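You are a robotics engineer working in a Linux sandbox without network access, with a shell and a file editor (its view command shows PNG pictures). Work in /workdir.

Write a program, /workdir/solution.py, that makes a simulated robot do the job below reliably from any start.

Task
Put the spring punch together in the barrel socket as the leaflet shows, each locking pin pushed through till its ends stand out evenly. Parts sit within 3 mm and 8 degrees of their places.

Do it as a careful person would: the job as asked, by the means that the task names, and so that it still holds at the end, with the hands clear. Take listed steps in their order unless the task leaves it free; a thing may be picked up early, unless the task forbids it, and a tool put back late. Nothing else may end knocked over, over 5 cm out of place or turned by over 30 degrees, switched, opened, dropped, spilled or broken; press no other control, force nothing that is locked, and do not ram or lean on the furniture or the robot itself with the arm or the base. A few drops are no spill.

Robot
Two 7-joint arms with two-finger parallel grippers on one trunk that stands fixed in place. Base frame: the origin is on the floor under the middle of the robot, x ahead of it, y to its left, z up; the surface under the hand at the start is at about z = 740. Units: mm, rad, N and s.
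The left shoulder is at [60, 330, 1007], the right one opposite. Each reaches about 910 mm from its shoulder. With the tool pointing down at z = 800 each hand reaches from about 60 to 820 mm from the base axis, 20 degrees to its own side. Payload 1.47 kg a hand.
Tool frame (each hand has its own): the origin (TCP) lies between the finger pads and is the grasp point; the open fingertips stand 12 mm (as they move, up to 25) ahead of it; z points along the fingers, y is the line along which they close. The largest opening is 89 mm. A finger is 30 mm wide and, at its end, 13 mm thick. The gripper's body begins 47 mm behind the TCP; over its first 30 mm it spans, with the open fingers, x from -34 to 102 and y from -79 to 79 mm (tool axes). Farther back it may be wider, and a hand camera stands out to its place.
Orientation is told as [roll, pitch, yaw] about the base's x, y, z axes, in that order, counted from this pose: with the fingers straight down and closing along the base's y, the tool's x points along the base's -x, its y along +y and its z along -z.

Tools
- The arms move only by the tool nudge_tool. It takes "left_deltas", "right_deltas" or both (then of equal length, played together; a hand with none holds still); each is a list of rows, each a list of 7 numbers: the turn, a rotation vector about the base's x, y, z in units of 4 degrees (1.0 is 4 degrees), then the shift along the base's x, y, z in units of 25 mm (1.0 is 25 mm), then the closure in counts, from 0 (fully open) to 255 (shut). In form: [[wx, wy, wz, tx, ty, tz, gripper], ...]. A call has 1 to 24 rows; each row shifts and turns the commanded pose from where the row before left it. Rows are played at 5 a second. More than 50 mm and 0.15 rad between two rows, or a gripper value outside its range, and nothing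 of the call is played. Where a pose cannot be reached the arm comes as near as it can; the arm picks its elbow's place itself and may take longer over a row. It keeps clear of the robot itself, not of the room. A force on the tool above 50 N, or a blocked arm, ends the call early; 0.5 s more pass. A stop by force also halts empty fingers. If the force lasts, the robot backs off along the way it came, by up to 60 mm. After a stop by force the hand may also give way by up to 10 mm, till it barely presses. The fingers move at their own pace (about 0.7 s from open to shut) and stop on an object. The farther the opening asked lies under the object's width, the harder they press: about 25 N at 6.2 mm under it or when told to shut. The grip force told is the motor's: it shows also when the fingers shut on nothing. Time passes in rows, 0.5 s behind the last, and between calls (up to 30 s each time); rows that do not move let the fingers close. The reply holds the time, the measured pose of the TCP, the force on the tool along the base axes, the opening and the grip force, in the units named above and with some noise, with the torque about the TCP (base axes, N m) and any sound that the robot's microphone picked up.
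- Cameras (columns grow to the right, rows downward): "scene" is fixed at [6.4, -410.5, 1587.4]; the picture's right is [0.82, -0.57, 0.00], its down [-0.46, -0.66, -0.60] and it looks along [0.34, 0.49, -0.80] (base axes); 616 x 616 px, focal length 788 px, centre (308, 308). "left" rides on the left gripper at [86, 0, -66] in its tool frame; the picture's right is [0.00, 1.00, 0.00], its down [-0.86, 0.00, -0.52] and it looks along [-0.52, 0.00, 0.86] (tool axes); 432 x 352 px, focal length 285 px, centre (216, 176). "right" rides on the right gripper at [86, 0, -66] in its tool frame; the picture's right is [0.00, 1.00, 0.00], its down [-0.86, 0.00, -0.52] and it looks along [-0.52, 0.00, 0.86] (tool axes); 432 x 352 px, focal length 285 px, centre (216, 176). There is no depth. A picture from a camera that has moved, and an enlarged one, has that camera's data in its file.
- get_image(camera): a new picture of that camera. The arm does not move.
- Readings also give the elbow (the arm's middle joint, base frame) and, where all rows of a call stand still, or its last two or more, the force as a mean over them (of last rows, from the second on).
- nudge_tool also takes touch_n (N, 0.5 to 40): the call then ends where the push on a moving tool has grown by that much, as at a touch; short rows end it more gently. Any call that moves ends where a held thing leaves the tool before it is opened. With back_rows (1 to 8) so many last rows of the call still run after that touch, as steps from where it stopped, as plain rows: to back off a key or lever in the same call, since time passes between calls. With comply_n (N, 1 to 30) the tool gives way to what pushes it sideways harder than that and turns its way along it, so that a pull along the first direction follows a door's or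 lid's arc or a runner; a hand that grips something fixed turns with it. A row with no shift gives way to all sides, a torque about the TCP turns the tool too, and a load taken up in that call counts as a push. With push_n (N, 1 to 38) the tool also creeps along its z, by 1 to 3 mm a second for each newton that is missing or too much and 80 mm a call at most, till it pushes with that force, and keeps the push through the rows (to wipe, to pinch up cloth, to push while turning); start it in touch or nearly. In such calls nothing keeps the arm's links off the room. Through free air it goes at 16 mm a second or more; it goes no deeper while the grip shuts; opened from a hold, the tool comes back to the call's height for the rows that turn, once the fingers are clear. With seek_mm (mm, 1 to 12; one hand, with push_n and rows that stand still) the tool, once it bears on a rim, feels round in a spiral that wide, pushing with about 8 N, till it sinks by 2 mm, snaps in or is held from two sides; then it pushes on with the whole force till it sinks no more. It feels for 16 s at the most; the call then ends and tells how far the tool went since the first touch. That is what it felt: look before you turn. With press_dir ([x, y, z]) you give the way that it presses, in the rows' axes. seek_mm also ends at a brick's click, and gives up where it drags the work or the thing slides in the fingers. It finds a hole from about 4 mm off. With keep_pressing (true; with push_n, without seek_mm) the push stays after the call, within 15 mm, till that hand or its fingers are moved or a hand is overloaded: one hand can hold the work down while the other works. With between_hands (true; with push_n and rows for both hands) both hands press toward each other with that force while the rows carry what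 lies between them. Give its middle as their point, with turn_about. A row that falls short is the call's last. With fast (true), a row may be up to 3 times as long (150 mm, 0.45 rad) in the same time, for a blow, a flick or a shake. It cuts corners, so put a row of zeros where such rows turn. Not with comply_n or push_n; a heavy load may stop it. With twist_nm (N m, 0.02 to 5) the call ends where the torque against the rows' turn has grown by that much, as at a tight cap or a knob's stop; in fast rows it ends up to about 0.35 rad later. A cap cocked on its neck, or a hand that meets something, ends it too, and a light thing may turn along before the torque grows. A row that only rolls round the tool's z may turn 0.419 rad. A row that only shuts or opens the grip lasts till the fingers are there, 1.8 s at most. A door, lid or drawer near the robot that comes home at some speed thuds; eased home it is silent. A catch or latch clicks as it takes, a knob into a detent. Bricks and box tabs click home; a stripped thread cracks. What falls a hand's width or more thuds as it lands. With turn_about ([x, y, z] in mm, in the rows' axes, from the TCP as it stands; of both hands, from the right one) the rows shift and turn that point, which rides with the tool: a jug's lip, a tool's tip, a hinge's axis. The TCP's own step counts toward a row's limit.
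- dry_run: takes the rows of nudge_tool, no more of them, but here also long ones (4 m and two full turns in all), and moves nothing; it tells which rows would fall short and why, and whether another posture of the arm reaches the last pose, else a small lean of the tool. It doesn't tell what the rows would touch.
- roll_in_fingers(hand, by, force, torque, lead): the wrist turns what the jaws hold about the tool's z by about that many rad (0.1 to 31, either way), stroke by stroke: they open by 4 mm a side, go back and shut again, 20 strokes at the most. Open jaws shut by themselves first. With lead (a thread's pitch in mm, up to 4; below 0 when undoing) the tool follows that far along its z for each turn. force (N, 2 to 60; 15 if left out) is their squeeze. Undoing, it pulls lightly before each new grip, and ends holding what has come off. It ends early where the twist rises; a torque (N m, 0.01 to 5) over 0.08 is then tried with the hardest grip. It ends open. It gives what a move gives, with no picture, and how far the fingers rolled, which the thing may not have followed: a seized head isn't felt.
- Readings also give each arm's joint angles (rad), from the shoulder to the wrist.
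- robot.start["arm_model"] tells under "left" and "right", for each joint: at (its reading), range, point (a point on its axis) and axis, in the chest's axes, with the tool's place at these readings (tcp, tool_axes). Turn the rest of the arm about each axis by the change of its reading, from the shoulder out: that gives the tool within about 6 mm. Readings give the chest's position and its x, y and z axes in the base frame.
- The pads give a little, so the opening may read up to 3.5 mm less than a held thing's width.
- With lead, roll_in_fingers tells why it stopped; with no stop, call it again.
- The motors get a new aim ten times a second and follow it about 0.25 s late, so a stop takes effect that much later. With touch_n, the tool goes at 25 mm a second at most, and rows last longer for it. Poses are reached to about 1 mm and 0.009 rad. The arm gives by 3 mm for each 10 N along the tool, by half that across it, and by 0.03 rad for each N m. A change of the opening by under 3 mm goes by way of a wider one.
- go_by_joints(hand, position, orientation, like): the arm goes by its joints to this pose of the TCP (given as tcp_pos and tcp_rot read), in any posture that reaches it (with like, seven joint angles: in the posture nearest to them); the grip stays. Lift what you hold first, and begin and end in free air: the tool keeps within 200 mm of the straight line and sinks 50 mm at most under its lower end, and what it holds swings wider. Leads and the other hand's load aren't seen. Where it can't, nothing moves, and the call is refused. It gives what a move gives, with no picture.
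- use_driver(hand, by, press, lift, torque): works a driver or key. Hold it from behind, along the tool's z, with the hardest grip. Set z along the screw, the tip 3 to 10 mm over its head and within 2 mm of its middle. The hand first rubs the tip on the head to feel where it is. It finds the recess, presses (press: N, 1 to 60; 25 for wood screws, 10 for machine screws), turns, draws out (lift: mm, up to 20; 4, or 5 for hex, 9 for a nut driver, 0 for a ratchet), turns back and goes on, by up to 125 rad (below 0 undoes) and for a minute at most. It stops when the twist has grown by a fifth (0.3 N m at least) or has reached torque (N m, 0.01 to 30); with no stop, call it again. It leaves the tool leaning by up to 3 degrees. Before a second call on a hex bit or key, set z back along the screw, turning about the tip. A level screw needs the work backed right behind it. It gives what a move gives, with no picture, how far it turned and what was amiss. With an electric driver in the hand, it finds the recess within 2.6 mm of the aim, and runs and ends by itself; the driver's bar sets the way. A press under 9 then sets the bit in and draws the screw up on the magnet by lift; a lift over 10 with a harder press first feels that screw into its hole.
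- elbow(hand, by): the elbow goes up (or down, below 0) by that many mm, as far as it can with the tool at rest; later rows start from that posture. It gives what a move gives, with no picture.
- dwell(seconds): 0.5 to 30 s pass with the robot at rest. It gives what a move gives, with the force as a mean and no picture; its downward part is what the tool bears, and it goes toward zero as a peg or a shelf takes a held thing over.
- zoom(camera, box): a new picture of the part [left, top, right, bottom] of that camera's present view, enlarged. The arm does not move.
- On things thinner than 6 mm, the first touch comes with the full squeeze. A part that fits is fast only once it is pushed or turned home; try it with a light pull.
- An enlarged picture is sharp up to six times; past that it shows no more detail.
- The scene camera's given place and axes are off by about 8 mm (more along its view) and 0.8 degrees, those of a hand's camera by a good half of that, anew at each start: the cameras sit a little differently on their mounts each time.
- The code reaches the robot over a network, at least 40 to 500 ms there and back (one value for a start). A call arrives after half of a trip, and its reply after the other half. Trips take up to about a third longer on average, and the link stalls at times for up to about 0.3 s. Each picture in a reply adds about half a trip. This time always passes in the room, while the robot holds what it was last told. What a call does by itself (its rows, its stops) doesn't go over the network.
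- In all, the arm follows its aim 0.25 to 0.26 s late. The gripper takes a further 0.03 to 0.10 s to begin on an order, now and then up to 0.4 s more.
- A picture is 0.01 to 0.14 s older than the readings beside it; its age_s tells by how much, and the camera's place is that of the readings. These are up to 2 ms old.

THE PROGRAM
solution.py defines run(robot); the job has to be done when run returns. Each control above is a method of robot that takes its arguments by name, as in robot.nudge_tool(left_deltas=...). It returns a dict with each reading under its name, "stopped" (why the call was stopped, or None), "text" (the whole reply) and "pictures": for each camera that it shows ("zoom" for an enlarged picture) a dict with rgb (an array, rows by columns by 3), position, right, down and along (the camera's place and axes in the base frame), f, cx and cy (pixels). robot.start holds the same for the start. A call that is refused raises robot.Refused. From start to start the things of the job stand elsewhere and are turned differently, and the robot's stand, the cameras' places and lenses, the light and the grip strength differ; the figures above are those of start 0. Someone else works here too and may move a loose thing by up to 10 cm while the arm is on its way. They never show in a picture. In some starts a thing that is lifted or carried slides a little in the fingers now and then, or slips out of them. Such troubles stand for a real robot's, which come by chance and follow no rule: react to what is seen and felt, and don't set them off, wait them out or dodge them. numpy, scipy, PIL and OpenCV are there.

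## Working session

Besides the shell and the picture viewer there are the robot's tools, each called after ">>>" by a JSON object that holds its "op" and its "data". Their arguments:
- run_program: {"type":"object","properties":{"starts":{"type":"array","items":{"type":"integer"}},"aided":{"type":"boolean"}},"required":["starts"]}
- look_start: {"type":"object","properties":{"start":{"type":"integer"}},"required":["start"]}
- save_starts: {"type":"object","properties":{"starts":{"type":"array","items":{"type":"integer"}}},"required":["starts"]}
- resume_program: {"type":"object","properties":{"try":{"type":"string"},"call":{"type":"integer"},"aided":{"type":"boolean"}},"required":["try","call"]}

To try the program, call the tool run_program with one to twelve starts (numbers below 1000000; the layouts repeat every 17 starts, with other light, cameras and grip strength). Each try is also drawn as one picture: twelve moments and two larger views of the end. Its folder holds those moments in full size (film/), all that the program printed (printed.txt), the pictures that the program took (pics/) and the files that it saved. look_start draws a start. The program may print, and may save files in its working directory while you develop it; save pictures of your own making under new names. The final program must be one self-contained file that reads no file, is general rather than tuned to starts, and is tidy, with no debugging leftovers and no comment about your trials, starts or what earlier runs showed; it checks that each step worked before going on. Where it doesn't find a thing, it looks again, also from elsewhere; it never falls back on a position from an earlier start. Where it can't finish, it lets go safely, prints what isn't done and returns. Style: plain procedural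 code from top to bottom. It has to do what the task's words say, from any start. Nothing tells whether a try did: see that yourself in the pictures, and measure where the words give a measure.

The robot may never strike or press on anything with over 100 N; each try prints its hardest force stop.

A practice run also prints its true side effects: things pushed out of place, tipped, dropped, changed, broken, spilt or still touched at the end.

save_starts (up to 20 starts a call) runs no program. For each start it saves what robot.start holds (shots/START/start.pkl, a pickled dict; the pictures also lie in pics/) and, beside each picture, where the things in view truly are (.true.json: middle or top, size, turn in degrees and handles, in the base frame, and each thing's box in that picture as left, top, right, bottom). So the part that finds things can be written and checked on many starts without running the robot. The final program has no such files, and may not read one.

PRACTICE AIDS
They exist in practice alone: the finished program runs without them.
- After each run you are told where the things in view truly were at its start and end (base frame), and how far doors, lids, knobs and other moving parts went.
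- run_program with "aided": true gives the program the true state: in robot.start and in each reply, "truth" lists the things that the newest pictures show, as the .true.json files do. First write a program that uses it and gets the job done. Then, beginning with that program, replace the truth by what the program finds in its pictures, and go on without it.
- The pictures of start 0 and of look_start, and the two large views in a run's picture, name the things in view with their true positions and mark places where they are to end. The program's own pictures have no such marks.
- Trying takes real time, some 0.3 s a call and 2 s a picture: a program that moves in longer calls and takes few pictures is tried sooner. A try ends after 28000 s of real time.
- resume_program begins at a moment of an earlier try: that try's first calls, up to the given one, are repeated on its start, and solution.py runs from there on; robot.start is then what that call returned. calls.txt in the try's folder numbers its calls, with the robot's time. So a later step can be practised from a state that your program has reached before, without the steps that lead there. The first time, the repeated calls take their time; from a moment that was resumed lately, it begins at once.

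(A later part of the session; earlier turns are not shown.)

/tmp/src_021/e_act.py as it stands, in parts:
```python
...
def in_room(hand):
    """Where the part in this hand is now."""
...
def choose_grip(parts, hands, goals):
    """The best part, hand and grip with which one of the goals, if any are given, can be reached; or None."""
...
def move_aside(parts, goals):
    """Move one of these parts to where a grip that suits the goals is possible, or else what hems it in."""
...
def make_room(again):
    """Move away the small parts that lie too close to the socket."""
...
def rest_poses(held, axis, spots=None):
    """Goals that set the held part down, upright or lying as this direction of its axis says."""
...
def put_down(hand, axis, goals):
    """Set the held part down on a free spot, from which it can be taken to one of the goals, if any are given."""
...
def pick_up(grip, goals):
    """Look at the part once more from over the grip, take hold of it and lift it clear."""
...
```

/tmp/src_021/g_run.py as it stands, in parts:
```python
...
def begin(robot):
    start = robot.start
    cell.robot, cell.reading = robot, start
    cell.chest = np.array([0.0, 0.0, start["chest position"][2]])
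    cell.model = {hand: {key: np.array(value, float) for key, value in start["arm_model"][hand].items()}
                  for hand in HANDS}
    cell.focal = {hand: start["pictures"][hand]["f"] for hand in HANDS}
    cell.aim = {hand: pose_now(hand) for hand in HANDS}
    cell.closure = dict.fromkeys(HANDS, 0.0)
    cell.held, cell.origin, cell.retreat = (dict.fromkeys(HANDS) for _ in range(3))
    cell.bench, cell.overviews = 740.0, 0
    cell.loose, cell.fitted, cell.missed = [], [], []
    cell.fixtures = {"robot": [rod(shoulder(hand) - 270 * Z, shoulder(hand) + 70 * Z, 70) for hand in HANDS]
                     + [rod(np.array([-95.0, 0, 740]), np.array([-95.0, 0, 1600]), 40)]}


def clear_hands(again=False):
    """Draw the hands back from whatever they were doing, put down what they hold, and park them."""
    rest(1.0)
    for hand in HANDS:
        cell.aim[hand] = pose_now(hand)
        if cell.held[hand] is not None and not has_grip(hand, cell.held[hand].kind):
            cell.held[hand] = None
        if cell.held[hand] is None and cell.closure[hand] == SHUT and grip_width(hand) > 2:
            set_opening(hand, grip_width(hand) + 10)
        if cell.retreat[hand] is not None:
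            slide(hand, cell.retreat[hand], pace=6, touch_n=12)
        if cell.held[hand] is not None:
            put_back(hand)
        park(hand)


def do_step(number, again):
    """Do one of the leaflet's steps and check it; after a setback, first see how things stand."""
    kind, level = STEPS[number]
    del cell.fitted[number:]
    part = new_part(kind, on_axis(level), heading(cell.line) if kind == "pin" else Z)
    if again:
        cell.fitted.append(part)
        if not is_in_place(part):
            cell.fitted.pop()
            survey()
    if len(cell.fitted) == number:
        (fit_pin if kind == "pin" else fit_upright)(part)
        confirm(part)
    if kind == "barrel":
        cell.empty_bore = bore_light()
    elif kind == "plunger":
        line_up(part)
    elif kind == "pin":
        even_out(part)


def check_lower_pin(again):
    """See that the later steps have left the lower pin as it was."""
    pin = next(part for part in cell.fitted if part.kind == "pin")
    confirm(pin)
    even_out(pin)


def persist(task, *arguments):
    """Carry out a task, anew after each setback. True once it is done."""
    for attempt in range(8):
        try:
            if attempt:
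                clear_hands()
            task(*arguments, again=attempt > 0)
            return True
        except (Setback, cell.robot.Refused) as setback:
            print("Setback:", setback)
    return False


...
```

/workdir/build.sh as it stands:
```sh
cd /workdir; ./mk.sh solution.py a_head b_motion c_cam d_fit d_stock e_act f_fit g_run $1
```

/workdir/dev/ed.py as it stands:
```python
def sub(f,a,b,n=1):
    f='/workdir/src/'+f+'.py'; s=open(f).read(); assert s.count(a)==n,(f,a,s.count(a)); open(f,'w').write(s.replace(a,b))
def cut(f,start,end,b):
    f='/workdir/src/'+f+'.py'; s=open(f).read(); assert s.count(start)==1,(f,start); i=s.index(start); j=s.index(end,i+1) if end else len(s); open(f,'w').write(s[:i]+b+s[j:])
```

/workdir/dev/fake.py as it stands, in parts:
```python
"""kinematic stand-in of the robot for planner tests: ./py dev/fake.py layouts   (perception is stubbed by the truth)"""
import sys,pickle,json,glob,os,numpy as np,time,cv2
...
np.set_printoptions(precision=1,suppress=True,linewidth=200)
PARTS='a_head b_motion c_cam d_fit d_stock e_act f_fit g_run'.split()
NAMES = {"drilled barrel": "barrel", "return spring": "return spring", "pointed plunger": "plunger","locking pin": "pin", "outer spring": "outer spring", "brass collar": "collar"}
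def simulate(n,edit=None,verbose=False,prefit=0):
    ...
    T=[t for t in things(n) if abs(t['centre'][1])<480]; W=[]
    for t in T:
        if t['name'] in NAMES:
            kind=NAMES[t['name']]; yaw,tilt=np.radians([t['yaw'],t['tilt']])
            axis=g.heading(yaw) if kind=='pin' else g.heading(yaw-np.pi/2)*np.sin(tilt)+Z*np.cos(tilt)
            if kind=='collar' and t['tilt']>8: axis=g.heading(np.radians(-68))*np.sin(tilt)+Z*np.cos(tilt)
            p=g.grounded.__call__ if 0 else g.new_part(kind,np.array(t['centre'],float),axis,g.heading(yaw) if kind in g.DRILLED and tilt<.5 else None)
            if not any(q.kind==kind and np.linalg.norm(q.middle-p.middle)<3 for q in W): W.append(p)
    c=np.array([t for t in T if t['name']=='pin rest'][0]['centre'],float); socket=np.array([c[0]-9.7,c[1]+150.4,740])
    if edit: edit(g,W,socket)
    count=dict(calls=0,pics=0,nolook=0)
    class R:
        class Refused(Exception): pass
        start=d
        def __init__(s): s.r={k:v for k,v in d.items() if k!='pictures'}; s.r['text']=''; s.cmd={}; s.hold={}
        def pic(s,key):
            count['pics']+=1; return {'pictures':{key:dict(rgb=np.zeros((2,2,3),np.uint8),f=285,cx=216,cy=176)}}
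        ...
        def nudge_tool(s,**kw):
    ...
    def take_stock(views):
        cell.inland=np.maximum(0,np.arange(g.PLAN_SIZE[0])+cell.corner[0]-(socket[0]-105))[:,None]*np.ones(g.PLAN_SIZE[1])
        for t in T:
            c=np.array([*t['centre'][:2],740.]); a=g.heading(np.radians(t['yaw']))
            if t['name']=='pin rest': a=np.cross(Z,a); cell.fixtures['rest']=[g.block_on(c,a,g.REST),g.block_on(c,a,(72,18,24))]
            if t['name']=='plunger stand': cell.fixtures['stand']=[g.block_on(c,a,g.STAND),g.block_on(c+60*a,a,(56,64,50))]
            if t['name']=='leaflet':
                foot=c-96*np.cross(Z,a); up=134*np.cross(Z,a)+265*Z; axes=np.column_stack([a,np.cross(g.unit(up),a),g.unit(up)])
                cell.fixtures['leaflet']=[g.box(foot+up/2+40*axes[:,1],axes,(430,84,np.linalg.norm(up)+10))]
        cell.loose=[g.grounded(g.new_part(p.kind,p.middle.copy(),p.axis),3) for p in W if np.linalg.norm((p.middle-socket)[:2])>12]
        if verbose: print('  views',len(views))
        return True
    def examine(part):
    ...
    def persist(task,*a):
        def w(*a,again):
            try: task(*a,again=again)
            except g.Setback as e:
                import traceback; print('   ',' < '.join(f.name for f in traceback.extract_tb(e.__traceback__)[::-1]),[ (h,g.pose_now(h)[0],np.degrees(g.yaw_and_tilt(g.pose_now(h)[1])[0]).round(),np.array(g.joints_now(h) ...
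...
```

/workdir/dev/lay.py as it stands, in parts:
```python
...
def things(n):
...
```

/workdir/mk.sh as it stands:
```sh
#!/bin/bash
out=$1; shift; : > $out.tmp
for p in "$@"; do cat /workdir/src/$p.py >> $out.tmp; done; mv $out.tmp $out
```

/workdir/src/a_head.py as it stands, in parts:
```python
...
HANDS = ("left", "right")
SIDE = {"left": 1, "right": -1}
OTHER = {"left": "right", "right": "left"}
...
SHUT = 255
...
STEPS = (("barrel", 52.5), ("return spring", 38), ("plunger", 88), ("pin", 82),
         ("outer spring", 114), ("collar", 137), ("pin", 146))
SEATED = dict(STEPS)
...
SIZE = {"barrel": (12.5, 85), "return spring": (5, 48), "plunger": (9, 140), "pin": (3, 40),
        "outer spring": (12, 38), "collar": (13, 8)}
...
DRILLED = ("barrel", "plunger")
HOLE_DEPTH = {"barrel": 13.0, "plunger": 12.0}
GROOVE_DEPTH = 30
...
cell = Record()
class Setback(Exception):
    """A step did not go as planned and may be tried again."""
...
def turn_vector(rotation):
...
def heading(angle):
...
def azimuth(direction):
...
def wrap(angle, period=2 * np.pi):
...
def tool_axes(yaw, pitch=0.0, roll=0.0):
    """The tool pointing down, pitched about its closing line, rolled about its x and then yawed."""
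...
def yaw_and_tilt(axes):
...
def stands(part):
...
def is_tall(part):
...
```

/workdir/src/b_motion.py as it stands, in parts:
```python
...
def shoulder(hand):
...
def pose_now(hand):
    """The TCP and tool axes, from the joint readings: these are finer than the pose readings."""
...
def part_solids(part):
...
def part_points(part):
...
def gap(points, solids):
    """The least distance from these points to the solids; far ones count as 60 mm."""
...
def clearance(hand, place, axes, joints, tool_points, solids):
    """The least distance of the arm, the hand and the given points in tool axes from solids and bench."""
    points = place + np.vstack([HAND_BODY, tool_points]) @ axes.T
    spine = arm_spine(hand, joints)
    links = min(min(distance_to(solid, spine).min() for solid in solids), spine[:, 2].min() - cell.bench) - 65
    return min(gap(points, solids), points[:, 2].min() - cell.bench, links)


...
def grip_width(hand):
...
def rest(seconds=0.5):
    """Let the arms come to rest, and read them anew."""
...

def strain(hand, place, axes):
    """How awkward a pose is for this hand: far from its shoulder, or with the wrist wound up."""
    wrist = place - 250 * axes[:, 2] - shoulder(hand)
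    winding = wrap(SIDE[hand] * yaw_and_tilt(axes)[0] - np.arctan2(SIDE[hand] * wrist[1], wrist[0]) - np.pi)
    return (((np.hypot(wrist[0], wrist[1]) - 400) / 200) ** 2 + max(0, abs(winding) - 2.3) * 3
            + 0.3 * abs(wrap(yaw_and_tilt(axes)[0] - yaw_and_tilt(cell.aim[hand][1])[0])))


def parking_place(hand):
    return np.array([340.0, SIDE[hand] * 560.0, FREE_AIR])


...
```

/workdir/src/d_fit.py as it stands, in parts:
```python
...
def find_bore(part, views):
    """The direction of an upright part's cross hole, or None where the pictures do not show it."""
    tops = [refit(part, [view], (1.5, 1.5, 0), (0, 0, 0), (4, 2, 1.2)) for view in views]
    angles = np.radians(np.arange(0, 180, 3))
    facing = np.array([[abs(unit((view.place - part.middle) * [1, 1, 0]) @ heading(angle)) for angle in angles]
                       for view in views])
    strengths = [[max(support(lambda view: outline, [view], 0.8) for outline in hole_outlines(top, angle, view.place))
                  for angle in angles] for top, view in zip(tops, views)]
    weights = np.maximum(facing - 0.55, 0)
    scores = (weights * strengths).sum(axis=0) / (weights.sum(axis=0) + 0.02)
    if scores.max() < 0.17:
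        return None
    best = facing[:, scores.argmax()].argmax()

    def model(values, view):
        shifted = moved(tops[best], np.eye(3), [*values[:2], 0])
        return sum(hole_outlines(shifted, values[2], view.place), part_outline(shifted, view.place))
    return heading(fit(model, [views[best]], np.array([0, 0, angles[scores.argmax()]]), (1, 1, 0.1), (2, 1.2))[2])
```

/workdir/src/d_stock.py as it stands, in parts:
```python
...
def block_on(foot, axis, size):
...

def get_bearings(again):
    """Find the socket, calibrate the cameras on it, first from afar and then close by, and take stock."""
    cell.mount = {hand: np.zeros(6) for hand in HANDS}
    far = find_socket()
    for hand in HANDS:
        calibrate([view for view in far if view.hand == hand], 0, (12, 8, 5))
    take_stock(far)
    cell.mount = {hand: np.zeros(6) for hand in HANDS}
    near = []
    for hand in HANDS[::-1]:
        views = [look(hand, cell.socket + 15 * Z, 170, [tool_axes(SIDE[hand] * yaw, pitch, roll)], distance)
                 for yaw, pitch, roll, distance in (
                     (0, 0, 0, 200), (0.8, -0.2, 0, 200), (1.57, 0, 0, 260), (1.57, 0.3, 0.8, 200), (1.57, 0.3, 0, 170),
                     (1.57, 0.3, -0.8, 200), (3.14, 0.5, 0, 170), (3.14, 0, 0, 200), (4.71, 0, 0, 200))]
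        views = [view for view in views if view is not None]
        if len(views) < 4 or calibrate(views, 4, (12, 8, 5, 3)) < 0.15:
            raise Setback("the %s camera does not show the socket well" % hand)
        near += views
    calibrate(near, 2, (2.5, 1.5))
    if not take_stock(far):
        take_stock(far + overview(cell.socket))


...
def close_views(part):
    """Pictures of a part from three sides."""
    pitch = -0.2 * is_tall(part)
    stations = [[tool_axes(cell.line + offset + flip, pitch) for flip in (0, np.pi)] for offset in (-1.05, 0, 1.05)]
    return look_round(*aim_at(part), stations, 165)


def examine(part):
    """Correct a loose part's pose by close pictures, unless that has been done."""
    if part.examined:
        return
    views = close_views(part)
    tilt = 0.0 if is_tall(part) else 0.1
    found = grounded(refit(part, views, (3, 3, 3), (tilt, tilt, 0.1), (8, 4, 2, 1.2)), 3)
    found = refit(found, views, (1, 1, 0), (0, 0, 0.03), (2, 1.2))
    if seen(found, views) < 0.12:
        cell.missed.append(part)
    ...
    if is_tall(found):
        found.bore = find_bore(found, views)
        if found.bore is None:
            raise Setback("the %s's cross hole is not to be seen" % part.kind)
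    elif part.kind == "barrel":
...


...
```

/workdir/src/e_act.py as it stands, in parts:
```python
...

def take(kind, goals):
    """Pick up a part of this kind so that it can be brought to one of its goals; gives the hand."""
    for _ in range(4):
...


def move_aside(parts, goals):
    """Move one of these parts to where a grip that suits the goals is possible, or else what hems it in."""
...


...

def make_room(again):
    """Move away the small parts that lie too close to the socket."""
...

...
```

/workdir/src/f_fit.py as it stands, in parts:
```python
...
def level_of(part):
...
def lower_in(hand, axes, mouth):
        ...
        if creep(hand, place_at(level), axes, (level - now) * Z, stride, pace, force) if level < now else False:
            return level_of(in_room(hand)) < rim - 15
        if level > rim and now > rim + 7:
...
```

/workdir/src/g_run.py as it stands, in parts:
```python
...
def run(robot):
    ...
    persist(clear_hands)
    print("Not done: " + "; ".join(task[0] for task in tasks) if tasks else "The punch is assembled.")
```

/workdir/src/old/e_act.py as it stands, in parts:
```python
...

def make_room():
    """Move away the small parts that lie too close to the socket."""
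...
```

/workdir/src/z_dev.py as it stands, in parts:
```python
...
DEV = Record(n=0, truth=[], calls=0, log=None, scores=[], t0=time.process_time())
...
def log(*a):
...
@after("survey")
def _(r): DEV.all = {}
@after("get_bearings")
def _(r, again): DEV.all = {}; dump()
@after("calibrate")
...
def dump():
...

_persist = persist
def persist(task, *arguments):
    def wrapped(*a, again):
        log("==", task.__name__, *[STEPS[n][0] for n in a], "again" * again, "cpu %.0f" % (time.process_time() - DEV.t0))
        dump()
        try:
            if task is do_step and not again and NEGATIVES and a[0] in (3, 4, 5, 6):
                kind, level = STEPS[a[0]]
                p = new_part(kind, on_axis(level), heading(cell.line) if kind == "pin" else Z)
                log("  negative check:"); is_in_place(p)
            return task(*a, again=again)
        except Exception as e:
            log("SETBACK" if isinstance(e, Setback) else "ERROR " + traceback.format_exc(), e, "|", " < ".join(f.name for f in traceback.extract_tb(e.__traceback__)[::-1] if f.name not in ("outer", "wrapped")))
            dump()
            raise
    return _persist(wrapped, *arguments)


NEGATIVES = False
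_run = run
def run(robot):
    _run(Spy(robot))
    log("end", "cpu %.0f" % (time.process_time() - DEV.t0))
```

```bash
cd /workdir && ./py - <<'E'
from ed import *
sub('a_head','"plunger": 12.0}','"plunger": 12.5}')
sub('a_head','("pin", 146))','("pin", 145.5))')
sub('d_fit','''    if scores.max() < 0.17:
''','''    if scores.max() < max(0.1, 2 * np.roll(scores, -scores.argmax())[7:-6].max()):
''')
sub('b_motion','''    return min(gap(points, solids), points[:, 2].min() - cell.bench, links)''',
'''    other_arm = np.linalg.norm((spine - shoulder(OTHER[hand]))[:, :2], axis=1).min() - 215
    return min(gap(points, solids), points[:, 2].min() - cell.bench, links, other_arm)''')
cut('b_motion','def strain(','def parking_place','''def strain(hand, place, axes):
    """How awkward a pose is for this hand; after repeated setbacks, each attempt favours another hand and yaw."""
    wrist, yaw = place - 250 * axes[:, 2] - shoulder(hand), yaw_and_tilt(axes)[0]
    winding = wrap(SIDE[hand] * yaw - np.arctan2(SIDE[hand] * wrist[1], wrist[0]) - np.pi)
    change = (np.cos(yaw + 2.4 * cell.attempt) + SIDE[hand] * (-1) ** cell.attempt) * (cell.attempt > 1)
    return (((np.hypot(wrist[0], wrist[1]) - 400) / 200) ** 2 + max(0, abs(winding) - 2.3) * 3
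            + 0.3 * abs(wrap(yaw - yaw_and_tilt(cell.aim[hand][1])[0])) + 0.5 * change)


''')
sub('g_run','''    for attempt in range(8):
        try:
            if attempt:
                clear_hands()
            task(*arguments, again=attempt > 0)
''','''    for cell.attempt in range(8):
        try:
            if cell.attempt:
                clear_hands()
            task(*arguments)
''')
sub('g_run','def clear_hands(again=False):','def clear_hands():')
sub('g_run','def do_step(number, again):','def do_step(number):')
sub('g_run','    if again:\n','    if cell.attempt:\n')
sub('g_run','def check_lower_pin(again):','def check_lower_pin():')
sub('g_run',' and cell.closure[hand] == SHUT and grip_width(hand) > 2:',' and cell.closure[hand] == SHUT:')
sub('e_act','def make_room(again):','def make_room():')
sub('e_act','    if again:\n','    if cell.attempt:\n')
sub('d_stock','def get_bearings(again):','def get_bearings():')
sub('d_stock','''    """Pictures of a part from three sides."""
    pitch = -0.2 * is_tall(part)
    stations = [[tool_axes(cell.line + offset + flip, pitch) for flip in (0, np.pi)] for offset in (-1.05, 0, 1.05)]
''','''    """Pictures of a part from three sides, other ones at each attempt."""
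    pitch, yaw = -0.2 * is_tall(part), cell.line + wrap(0.4 * cell.attempt, 1.05)
    stations = [[tool_axes(yaw + offset + flip, pitch) for flip in (0, np.pi)] for offset in (-1.05, 0, 1.05)]
''')
sub('d_stock','''        if found.bore is None:
            raise Setback("the %s's cross hole is not to be seen" % part.kind)''','''        if found.bore is None and part.kind == "barrel":
            raise Setback("the barrel's cross hole is not to be seen")''')
sub('f_fit','''            return level_of(in_room(hand)) < rim - 15''','''            return level_of(in_room(hand)) < rim - min(15, SIZE[held.kind][1] + 1)''')
cut('e_act','def take(kind','def move_aside','''def lies_on_another(part):
    return any(gap(part_points(other), part_solids(part)) < -1 for other in cell.loose
               if other.middle[2] < part.middle[2])


def take(kind, goals):
    """Pick up a part of this kind so that it can be brought to one of its goals; gives the hand.

    A barrel that lies is first stood up, for its cross hole to be seen; a part that lies on another is laid flat."""
    for _ in range(4):
        parts = [part for part in cell.loose if part.kind == kind]
        if not parts:
            raise Setback("the %s is not to be seen" % kind)
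        for part in parts:
            examine(part)
        upset = kind == "barrel" and not stands(parts[0])
        wanted = (lambda held: rest_poses(held, Z)) if upset else goals
        grip = choose_grip([part for part in parts if not lies_on_another(part)], HANDS, wanted)
        if grip is None:
            move_aside(parts, wanted)
            continue
        pick_up(grip, wanted)
        if not upset:
            return grip.hand
        put_down(grip.hand, Z, goals)
    raise Setback("no way to take the " + kind)


''')
sub('z_dev','def _(r, again): DEV.all','def _(r): DEV.all')
cut('z_dev','_persist = persist','_run = run','''_persist = persist
def persist(task, *arguments):
    def wrapped(*a):
        log("==", task.__name__, *[STEPS[n][0] for n in a], "again" * bool(cell.attempt), "cpu %.0f" % (time.process_time() - DEV.t0))
        dump()
        try:
            return task(*a)
        except Exception as e:
            log("SETBACK" if isinstance(e, Setback) else "ERROR " + traceback.format_exc(), e, "|", " < ".join(f.name for f in traceback.extract_tb(e.__traceback__)[::-1] if f.name not in ("outer", "wrapped")))
            dump()
            raise
    return _persist(wrapped, *arguments)


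DROPS = 0
_play, _dropped = play, set()
def play(hand, poses, **options):
    """practice only: let parts fall on the way to the socket"""
    held = cell.held[hand]
    if DROPS and held is not None and sys._getframe(1).f_code.co_name == "travel" and len(poses) > 2 and sys._getframe(3).f_code.co_name.startswith("fit_") and len(cell.fitted) not in _dropped:
        _dropped.add(len(cell.fitted))
        rng = np.random.default_rng(int(cell.reading["time_s"] * 10))
        if rng.random() < DROPS:
            k = int(rng.uniform(0.1, 0.85) * len(poses)) + 1
            rows, (place, axes) = [], cell.aim[hand]
            for i, (p, A) in enumerate(poses[:k + 1]):
                rows.append([*(turn_vector(A @ axes.T) / np.radians(4)), *((p - place) / 25), 255 if i < k - 1 else (88.9 - 2 * SIZE[held.kind][0] - 8) / 0.35]); place, axes = p, A
            for f in range(0, len(rows), 24): cell.reading = cell.robot.nudge_tool(**{hand + "_deltas": np.array(rows[f:f + 24]).tolist()})
            log("   DROP", held.kind, in_room(hand).middle)
            rest(1.5); cell.aim[hand] = pose_now(hand); cell.held[hand] = None; cell.closure[hand] = rows[-1][6]
            raise Setback("dropped on purpose: " + held.kind)
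    return _play(hand, poses, **options)


''')
s=open('dev/fake.py').read()
s=s.replace("def w(*a,again):","def w(*a):").replace("task(*a,again=again)","task(*a)"); open('dev/fake.py','w').write(s)
E
sed -i 's/cell.bench, cell.overviews = 740.0, 0/cell.bench, cell.overviews, cell.attempt = 740.0, 0, 0/' src/g_run.py
(./py dev/fake.py 0 1 2 3 4 5 6 7 8 > /tmp/f1.txt 2>&1 &  ./py dev/fake.py 9 10 11 12 13 14 15 16 > /tmp/f2.txt 2>&1; wait); cat /tmp/f1.txt /tmp/f2.txt | grep -v "cpu\|assembled" | tr '\n' ';'; grep -c assembled /tmp/f1.txt /tmp/f2.txt
```

```text
#### layout 0;#### layout 1;  cal views 7;  set down pin [110. 120.   3.];#### layout 2;  set down barrel [140.  120.   12.5];  set down barrel [140.  120.   42.5];  set down collar [110.  90.   4.];#### layout 3;  cal views 7;  set down pin [200. 210.   3.];#### layout 4;  cal views 7;#### layout 5;  set down collar [140.  -0.   4.];  set down pin [ 20. 270.   3.];  set down pin [140.   0.   3.];#### layout 6;  cal views 7;  set down barrel [200.  210.   42.5];  set down pin [80.  90.1  3. ];#### layout 7;  cal views 7;  set down pin [200. 180.   3.];#### layout 8;  cal views 7;#### layout 9;#### layout 10;  cal views 7;#### layout 11;#### layout 12;  set down pin [-10. 210.   3.];#### layout 13;#### layout 14;  cal views 7;  set down collar [140. -30.   4.];  few views collar;#### layout 15;  set down pin [170. 210.   3.];#### layout 16;/tmp/f1.txt:9
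/tmp/f2.txt:8
```

```bash
cd /workdir && cat > dev/lying.py <<'E'
from fake import *
import io,contextlib
def make(seed,kinds):
    def edit(g,W,socket):
        rng=np.random.default_rng(seed); n=seed%17
        T=things(n); S=[g.block_on(socket,g.Y,g.PLATE)]
        for t in T:
            c=np.array([*t['centre'][:2],740.]); a=g.heading(np.radians(t['yaw']))
            if t['name']=='pin rest': S.append(g.block_on(c,np.cross(g.Z,a),g.REST))
            if t['name']=='plunger stand': S.append(g.block_on(c,a,g.STAND))
            if t['name']=='leaflet': S.append(g.block_on(c,a,(420,200,50)))
        for p in W:
            if p.kind in kinds:
                old=p.middle.copy()
                for _ in range(999):
                    s=rng.uniform(.1,.9); p.middle=old*s+socket*(1-s)+rng.normal(size=3)*35; p.middle[2]=740+g.SIZE[p.kind][0]
                    p.axis=g.heading(rng.uniform(0,6.28)); p.bore=None
                    if p.middle[0]>socket[0]-95 and g.gap(g.part_points(p),S+[s for q in W if q is not p for s in g.part_solids(q)])>1: break
                print('  lay',p.kind,(p.middle-socket)[:2].round(),np.degrees(g.azimuth(p.axis)).round())
    return edit
K=['barrel','return spring','plunger','outer spring','collar','pin']
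for seed in range(int(sys.argv[1]),int(sys.argv[2])):
    b=io.StringIO()
    with contextlib.redirect_stdout(b): simulate(seed%17,make(seed,[K[seed%6]] if len(sys.argv)<4 else sys.argv[3:]))
    o=b.getvalue().split('\n'); ok='assembled' in b.getvalue() and 'Setback' not in b.getvalue()
    print(seed,'OK' if ok else 'BAD','; '.join(l.strip()[:130] for l in o if l.strip().startswith(('lay','set down','Setback','Not done','FAKE'))or ' < ' in l)[:520],flush=True)
E
(T=570 ./py dev/lying.py 0 30 > /tmp/f1.txt 2>&1 & T=570 ./py dev/lying.py 30 60 > /tmp/f2.txt 2>&1; wait); cat /tmp/f1.txt /tmp/f2.txt | sed -e 's/set down/sd/g' -e 's/  */ /g'
```

```text
0 OK lay barrel [155. 102.] -24.0; sd barrel [140.1 -0. 12.5]; sd barrel [140. 0. 42.5]
1 BAD lay return spring [-34. 113.] 10.0; sd pin [110. 120. 3.]; move_aside < take < fit_upright < do_step < w [('left', array([318.8, -16.6, 888.7]), np.float64(150.0), array([ 0.9, -0. , -0. , ; Setback: no way to take the return spring; move_aside < take < fit_upright < do_step < w [('left', array([243. , 8.5, 888.6]), np.float64(-7.0), array([ 1.1, -0.2, -0.1, ; Setback: no way to take the return spring; move_aside < take < fit_upright < do_step < w [('right', array([312.7, -24.8, 888.7]), np.float64(136.0
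2 OK lay plunger [100. 72.] 38.0; sd barrel [-40. 240. 12.5]; sd barrel [-40. 240. 42.5]; sd collar [110. 90. 4.]
3 OK lay outer spring [-80. 7.] 34.0; sd outer spring [170. 270. 12.]; sd pin [200. 210. 3.]
4 BAD lay collar [-17. -92.] -6.0; move_aside < make_room < w [('left', array([ 299.4, -101.2, 828.3]), np.float64(150.0), array([ 0.5, 0.3, 0.6, 2.1, -0.3, 0.8; Setback: no way to take the collar; move_aside < make_room < w [('right', array([ 300.5, -101.6, 828.2]), np.float64(-7.0), array([ 0.1, -0.3, 0.7, 2.7, 0.3, 0.7; Setback: no way to take the collar; move_aside < make_room < w [('right', array([ 300.2, -101.9, 828.1]), np.float64(-44.0), array([-0.4, -0.5, 1.2, 2.7, 0.7, 0.; Setback: no way to take
5 OK lay pin [ -89. -202.] 19.0; lay pin [-85. -22.] -37.0; sd collar [140. -0. 4.]; sd pin [140. -0. 3.]
6 BAD lay barrel [-5. 76.] -11.0; sd pin [200. 210. 3.]; move_aside < take < fit_upright < do_step < w [('left', array([327. , 57.6, 857.7]), np.float64(150.0), array([ 0.9, -0.1, -0.1, ; Setback: no way to take the barrel; move_aside < take < fit_upright < do_step < w [('right', array([294.6, 68.5, 857.7]), np.float64(-7.0), array([-0.3, 0.6, 1.4, ; Setback: no way to take the barrel; move_aside < take < fit_upright < do_step < w [('right', array([312.2, 66. , 827.8]), np.float64(-44.0), array([-0.9, -0.6, 
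7 OK lay return spring [29. 80.] -178.0; sd pin [200. 180. 3.]
8 OK lay plunger [-15. 98.] 172.0
9 OK lay outer spring [114. 58.] -102.0
10 OK lay collar [ 59. -85.] -175.0; sd collar [170. 210. 13.]
11 OK lay pin [58. -4.] 53.0; lay pin [ 97. -15.] -136.0
12 OK lay barrel [91. 15.] 68.0; sd pin [-10. 210. 3.]; sd barrel [110. -60. 12.5]; sd barrel [110. -60. 42.5]
13 OK lay return spring [ 61. 202.] -6.0; sd return spring [110. 90. 5.]
14 BAD lay plunger [ 46. 133.] -102.0; sd collar [140. -30. 4.]; move_aside < take < fit_upright < do_step < w [('left', array([612.5, 173.9, 824.3]), np.float64(150.0), array([ 0.5, 0.5, -0.2, ; Setback: no way to take the plunger; move_aside < take < fit_upright < do_step < w [('left', array([630.4, 171.4, 854.2]), np.float64(173.0), array([ 0.4, 0.5, -0.2, ; Setback: no way to take the plunger; move_aside < take < fit_upright < do_step < w [('left', array([612.6, 173.9, 824.3]), np.float64(136.0), array([-0. 
15 OK lay outer spring [128. -52.] -154.0; sd pin [170. 210. 3.]
16 OK lay collar [119. 219.] -136.0
17 OK lay pin [ -47. -151.] 77.0; lay pin [-46. -72.] 6.0
18 OK lay barrel [ 42. 275.] -98.0; sd pin [110. 120. 3.]; sd barrel [140. 210. 12.5]; sd barrel [140. 210. 42.5]
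19 OK lay return spring [-0. 85.] -30.0; sd barrel [140. 120. 12.5]; sd barrel [140. 120. 42.5]; sd collar [110. 90. 4.]
20 BAD lay plunger [34. 93.] 104.0; move_aside < take < fit_upright < do_step < w [('right', array([366.9, -25.3, 854.1]), np.float64(150.0), array([ 1. , 0. , -0.2,; Setback: no way to take the plunger; move_aside < take < fit_upright < do_step < w [('right', array([334.5, -14.3, 853.7]), np.float64(-7.0), array([-0.8, -0.1, 1.6, ; Setback: no way to take the plunger; move_aside < take < fit_upright < do_step < w [('right', array([339.3, -4.4, 854.1]), np.float64(-44.0), array([ 0.1, 0.1, 0.8,; Setback: no way to ta
21 OK lay outer spring [ 99. 202.] -117.0
22 OK lay collar [-51. -14.] 165.0; sd collar [140. -0. 13.]; sd pin [ 20. 270. 3.]; sd collar [140. 0. 13.]; sd pin [140. 0. 3.]
23 OK lay pin [-62. 2.] -92.0; lay pin [ 56. -31.] 171.0; sd pin [200. 210. 3.]; sd pin [80. 90. 3.]
24 OK lay barrel [-8. 91.] -143.0; sd pin [200. 180. 3.]; sd barrel [-40. 150. 42.5]
25 BAD lay return spring [48. 37.] 81.0; move_aside < take < fit_upright < do_step < w [('left', array([380.3, -81.2, 850.2]), np.float64(150.0), array([ 0.8, 0.3, 0.1, ; Setback: no way to take the return spring; move_aside < take < fit_upright < do_step < w [('right', array([365.6, -72.9, 820.3]), np.float64(-7.0), array([-0.7, 0.1, 1.4, ; Setback: no way to take the return spring; move_aside < take < fit_upright < do_step < w [('right', array([336. , -44.1, 888.6]), np.float64(-44.0), array([-0.3, -0.3, 1.1,; Setb
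26 OK lay plunger [-94. 86.] -67.0; sd plunger [110. 300. 9.]
27 OK lay outer spring [-20. 178.] -25.0
28 OK lay collar [-14. 251.] 18.0
29 OK lay pin [ 49. -230.] -133.0; lay pin [ -4. -97.] -158.0; sd pin [110. 30. 3.]
30 OK lay barrel [45. 95.] -147.0; sd barrel [110. 90. 12.5]; sd barrel [110. 90. 42.5]
31 BAD lay return spring [ 49. 110.] -112.0; sd collar [140. -30. 4.]; move_aside < take < fit_upright < do_step < w [('left', array([601.5, 159.4, 850.2]), np.float64(-30.0), array([ 0.6, 0.5, -0.3, ; Setback: no way to take the return spring; move_aside < take < fit_upright < do_step < w [('left', array([599.2, 152.7, 850.2]), np.float64(-7.0), array([-0.3, 0.6, 0.7, ; Setback: no way to take the return spring; move_aside < take < fit_upright < do_step < w [('left', array([604. , 162.8, 850.2]), np.float64(-
32 BAD lay plunger [30. 98.] 147.0; sd pin [170. 210. 3.]; move_aside < take < fit_upright < do_step < w [('left', array([362. , -20.7, 854.2]), np.float64(150.0), array([ 0.8, 0.1, 0.1, ; Setback: no way to take the plunger; move_aside < take < fit_upright < do_step < w [('right', array([329.5, -9.8, 853.8]), np.float64(-7.0), array([-0.7, -0.2, 1.6, ; Setback: no way to take the plunger; move_aside < take < fit_upright < do_step < w [('right', array([334.3, 0.2, 854.2]), np.float64(-44.0), array([ 0.8, 0.
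33 OK lay outer spring [57. -2.] -174.0
34 OK lay collar [-51. 97.] 174.0
35 OK lay pin [52. 7.] 35.0; lay pin [-57. 3.] -67.0; sd pin [110. 120. 3.]; sd pin [110. 240. 3.]
36 OK lay barrel [-61. -54.] -86.0; sd barrel [140. 120. 12.5]; sd barrel [140. 120. 42.5]; sd collar [110. 90. 4.]
37 BAD lay return spring [-54. 16.] 39.0; move_aside < take < fit_upright < do_step < w [('left', array([262.5, -93.7, 820.2]), np.float64(150.0), array([ 1.1, 0.2, 0. , ; Setback: no way to take the return spring; move_aside < take < fit_upright < do_step < w [('right', array([263.6, -94. , 820.2]), np.float64(-7.0), array([-0.3, -0.6, 1.2, ; Setback: no way to take the return spring; move_aside < take < fit_upright < do_step < w [('right', array([263.2, -94.5, 820.3]), np.float64(-44.0), array([-0.3, -0.7, 1.2,; Se
38 BAD lay plunger [50. 47.] 106.0; move_aside < take < fit_upright < do_step < w [('left', array([382.5, 28.4, 854.1]), np.float64(150.0), array([ 0.8, 0.1, -0. , ; Setback: no way to take the plunger; move_aside < take < fit_upright < do_step < w [('right', array([368. , 37. , 824.2]), np.float64(-7.0), array([-0.2, 0.6, 1.2, ; Setback: no way to take the plunger; move_aside < take < fit_upright < do_step < w [('right', array([338. , 65.5, 892.6]), np.float64(-44.0), array([ 0.2, 0.2, 0.7,; Setback: no way to ta
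39 OK lay outer spring [ 13. 162.] -120.0; sd collar [140. -0. 4.]; sd pin [ 20. 270. 3.]; sd pin [140. 0. 3.]
40 OK lay collar [-90. 4.] -97.0; sd barrel [200. 210. 42.5]; sd pin [80. 90.1 3. ]
41 OK lay pin [75. -7.] -54.0; lay pin [ 91. 102.] -146.0
42 OK lay barrel [166. 171.] 162.0; sd barrel [170. 150. 12.5]; sd barrel [170. 150. 42.5]
43 OK lay return spring [-59. 30.] 150.0
44 BAD lay plunger [ 4. 68.] -3.0; move_aside < take < fit_upright < do_step < w [('left', array([306.4, -32.6, 854.1]), np.float64(-30.0), array([ 0.8, 0.1, 0.2, ; Setback: no way to take the plunger; move_aside < take < fit_upright < do_step < w [('right', array([281.2, -36.5, 892.5]), np.float64(-7.0), array([-0.4, -0.7, 1.2, ; Setback: no way to take the plunger; move_aside < take < fit_upright < do_step < w [('right', array([322. , -41.5, 824.2]), np.float64(-44.0), array([-0.7, -0.4, 1.6,; Setback: no way to tak
45 OK lay outer spring [-41. 133.] -176.0
46 OK lay collar [ 133. -134.] -24.0; sd pin [-10. 210. 3.]
47 OK lay pin [-50. 16.] 64.0; lay pin [ -81. -246.] -109.0; sd pin [140. -60. 3.]
48 OK lay barrel [-59. 64.] -148.0; sd collar [140. -30. 4.]; sd barrel [ 110.2 -240.1 12.5]; sd barrel [ 140. -210. 42.5]
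49 BAD lay return spring [71. 87.] -124.0; sd pin [170. 210. 3.]; move_aside < take < fit_upright < do_step < w [('left', array([403.8, -31.2, 850.2]), np.float64(150.0), array([ 1.2, 0.3, -0.4, ; Setback: no way to take the return spring; move_aside < take < fit_upright < do_step < w [('right', array([429. , -27.5, 888.7]), np.float64(173.0), array([-1.4, -1.9, 1. ,; Setback: no way to take the return spring; move_aside < take < fit_upright < do_step < w [('right', array([401.1, -34.6, 850.3]), np.float64(136.0
50 OK lay plunger [66. 48.] 90.0
51 OK lay outer spring [ 68. -99.] -77.0
52 BAD lay collar [ 37. -22.] -6.0; move_aside < make_room < w [('left', array([ 353.6, -131.4, 828.2]), np.float64(150.0), array([ 1.3, 0.4, -0.3, 1.9, 0.2, 0.8; Setback: no way to take the collar; move_aside < make_room < w [('right', array([ 353.5, -131.7, 828.1]), np.float64(173.0), array([-0.8, -0.7, 1.4, 2.6, 0.9, 0.; Setback: no way to take the collar; move_aside < make_room < w [('right', array([ 354.6, -132.1, 828.1]), np.float64(-44.0), array([-0.4, -0.3, 1. , 2.6, 0.4, 0.; Setback: no way to take
53 OK lay pin [147. 41.] -83.0; lay pin [-40. 105.] 127.0; sd barrel [140. 120. 12.5]; sd barrel [140. 120. 42.5]
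54 OK lay barrel [ 11. 110.] -121.0; sd barrel [200. 210. 42.5]; sd pin [200. 210. 3.]
55 BAD lay return spring [ 24. 102.] -83.0; move_aside < take < fit_upright < do_step < w [('right', array([356.4, 83.7, 850.2]), np.float64(150.0), array([ 0.7, 0.3, 0.2,; Setback: no way to take the return spring; move_aside < take < fit_upright < do_step < w [('right', array([358.5, 90.4, 850.2]), np.float64(173.0), array([ 0.2, 0.4, 0.8,; Setback: no way to take the return spring; move_aside < take < fit_upright < do_step < w [('right', array([353.7, 80.3, 850.2]), np.float64(136.0), array([-1. , -1. , 1.6,; S
56 OK lay plunger [139. 43.] -93.0; sd collar [ 20. 270. 4.]; sd pin [200. 150. 3.]; sd pin [140. 0. 3.]
57 BAD lay outer spring [ 88. 164.] 142.0; sd barrel [200. 210. 42.5]; sd pin [80. 90.1 3. ]; move_aside < take < fit_upright < do_step < w [('left', array([405.1, 155. , 827.2]), np.float64(150.0), array([ 1. , -0. , -0.6, ; Setback: no way to take the outer spring; move_aside < take < fit_upright < do_step < w [('right', array([406.4, 154.6, 827.3]), np.float64(-7.0), array([ 0.2, 0.9, 1.1, ; Setback: no way to take the outer spring; move_aside < take < fit_upright < do_step < w [('right', array([406.
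58 BAD lay collar [50. 7.] -56.0; sd pin [170. 180. 3.]; move_aside < make_room < w [('left', array([366.8, -52.1, 828.2]), np.float64(150.0), array([ 1.2, 0.3, -0.3, 2.1, 0.1, 0.7, ; Setback: no way to take the collar; move_aside < make_room < w [('right', array([367.8, -52.5, 828.4]), np.float64(-7.0), array([-1.3, -0.1, 2. , 2.4, 0.2, 0.7, -; Setback: no way to take the collar; move_aside < make_room < w [('right', array([367.7, -52.7, 828.4]), np.float64(-44.0), array([-1. , -0.2, 1.8, 2.4, 0.3, 
59 OK lay pin [ 2. 120.] -71.0; lay pin [-48. -21.] 84.0; sd pin [110. 90. 3.]
```

```bash
cd /workdir && ls && wc -l src/* && cat build.sh && cat py
```

```text
__pycache__
build.sh
dev
mk.sh
pics
py
runs
shots
solution.py
src
start0
     17 src/NOTES.md
    130 src/a_head.py
    393 src/b_motion.py
     78 src/c_cam.py
     52 src/c_cam_old.py
    259 src/d_fit.py
    300 src/d_stock.py
    313 src/e_act.py
    454 src/e_act_old.py
    255 src/f_fit.py
     85 src/g_run.py
      0 src/old
     14 src/t_kin.py
     28 src/x_exp.py
    156 src/z_dev.py
    213 src/z_truth.py
    213 src/z_truth_old.py
   2960 totalwc: src/old: Is a directory
```

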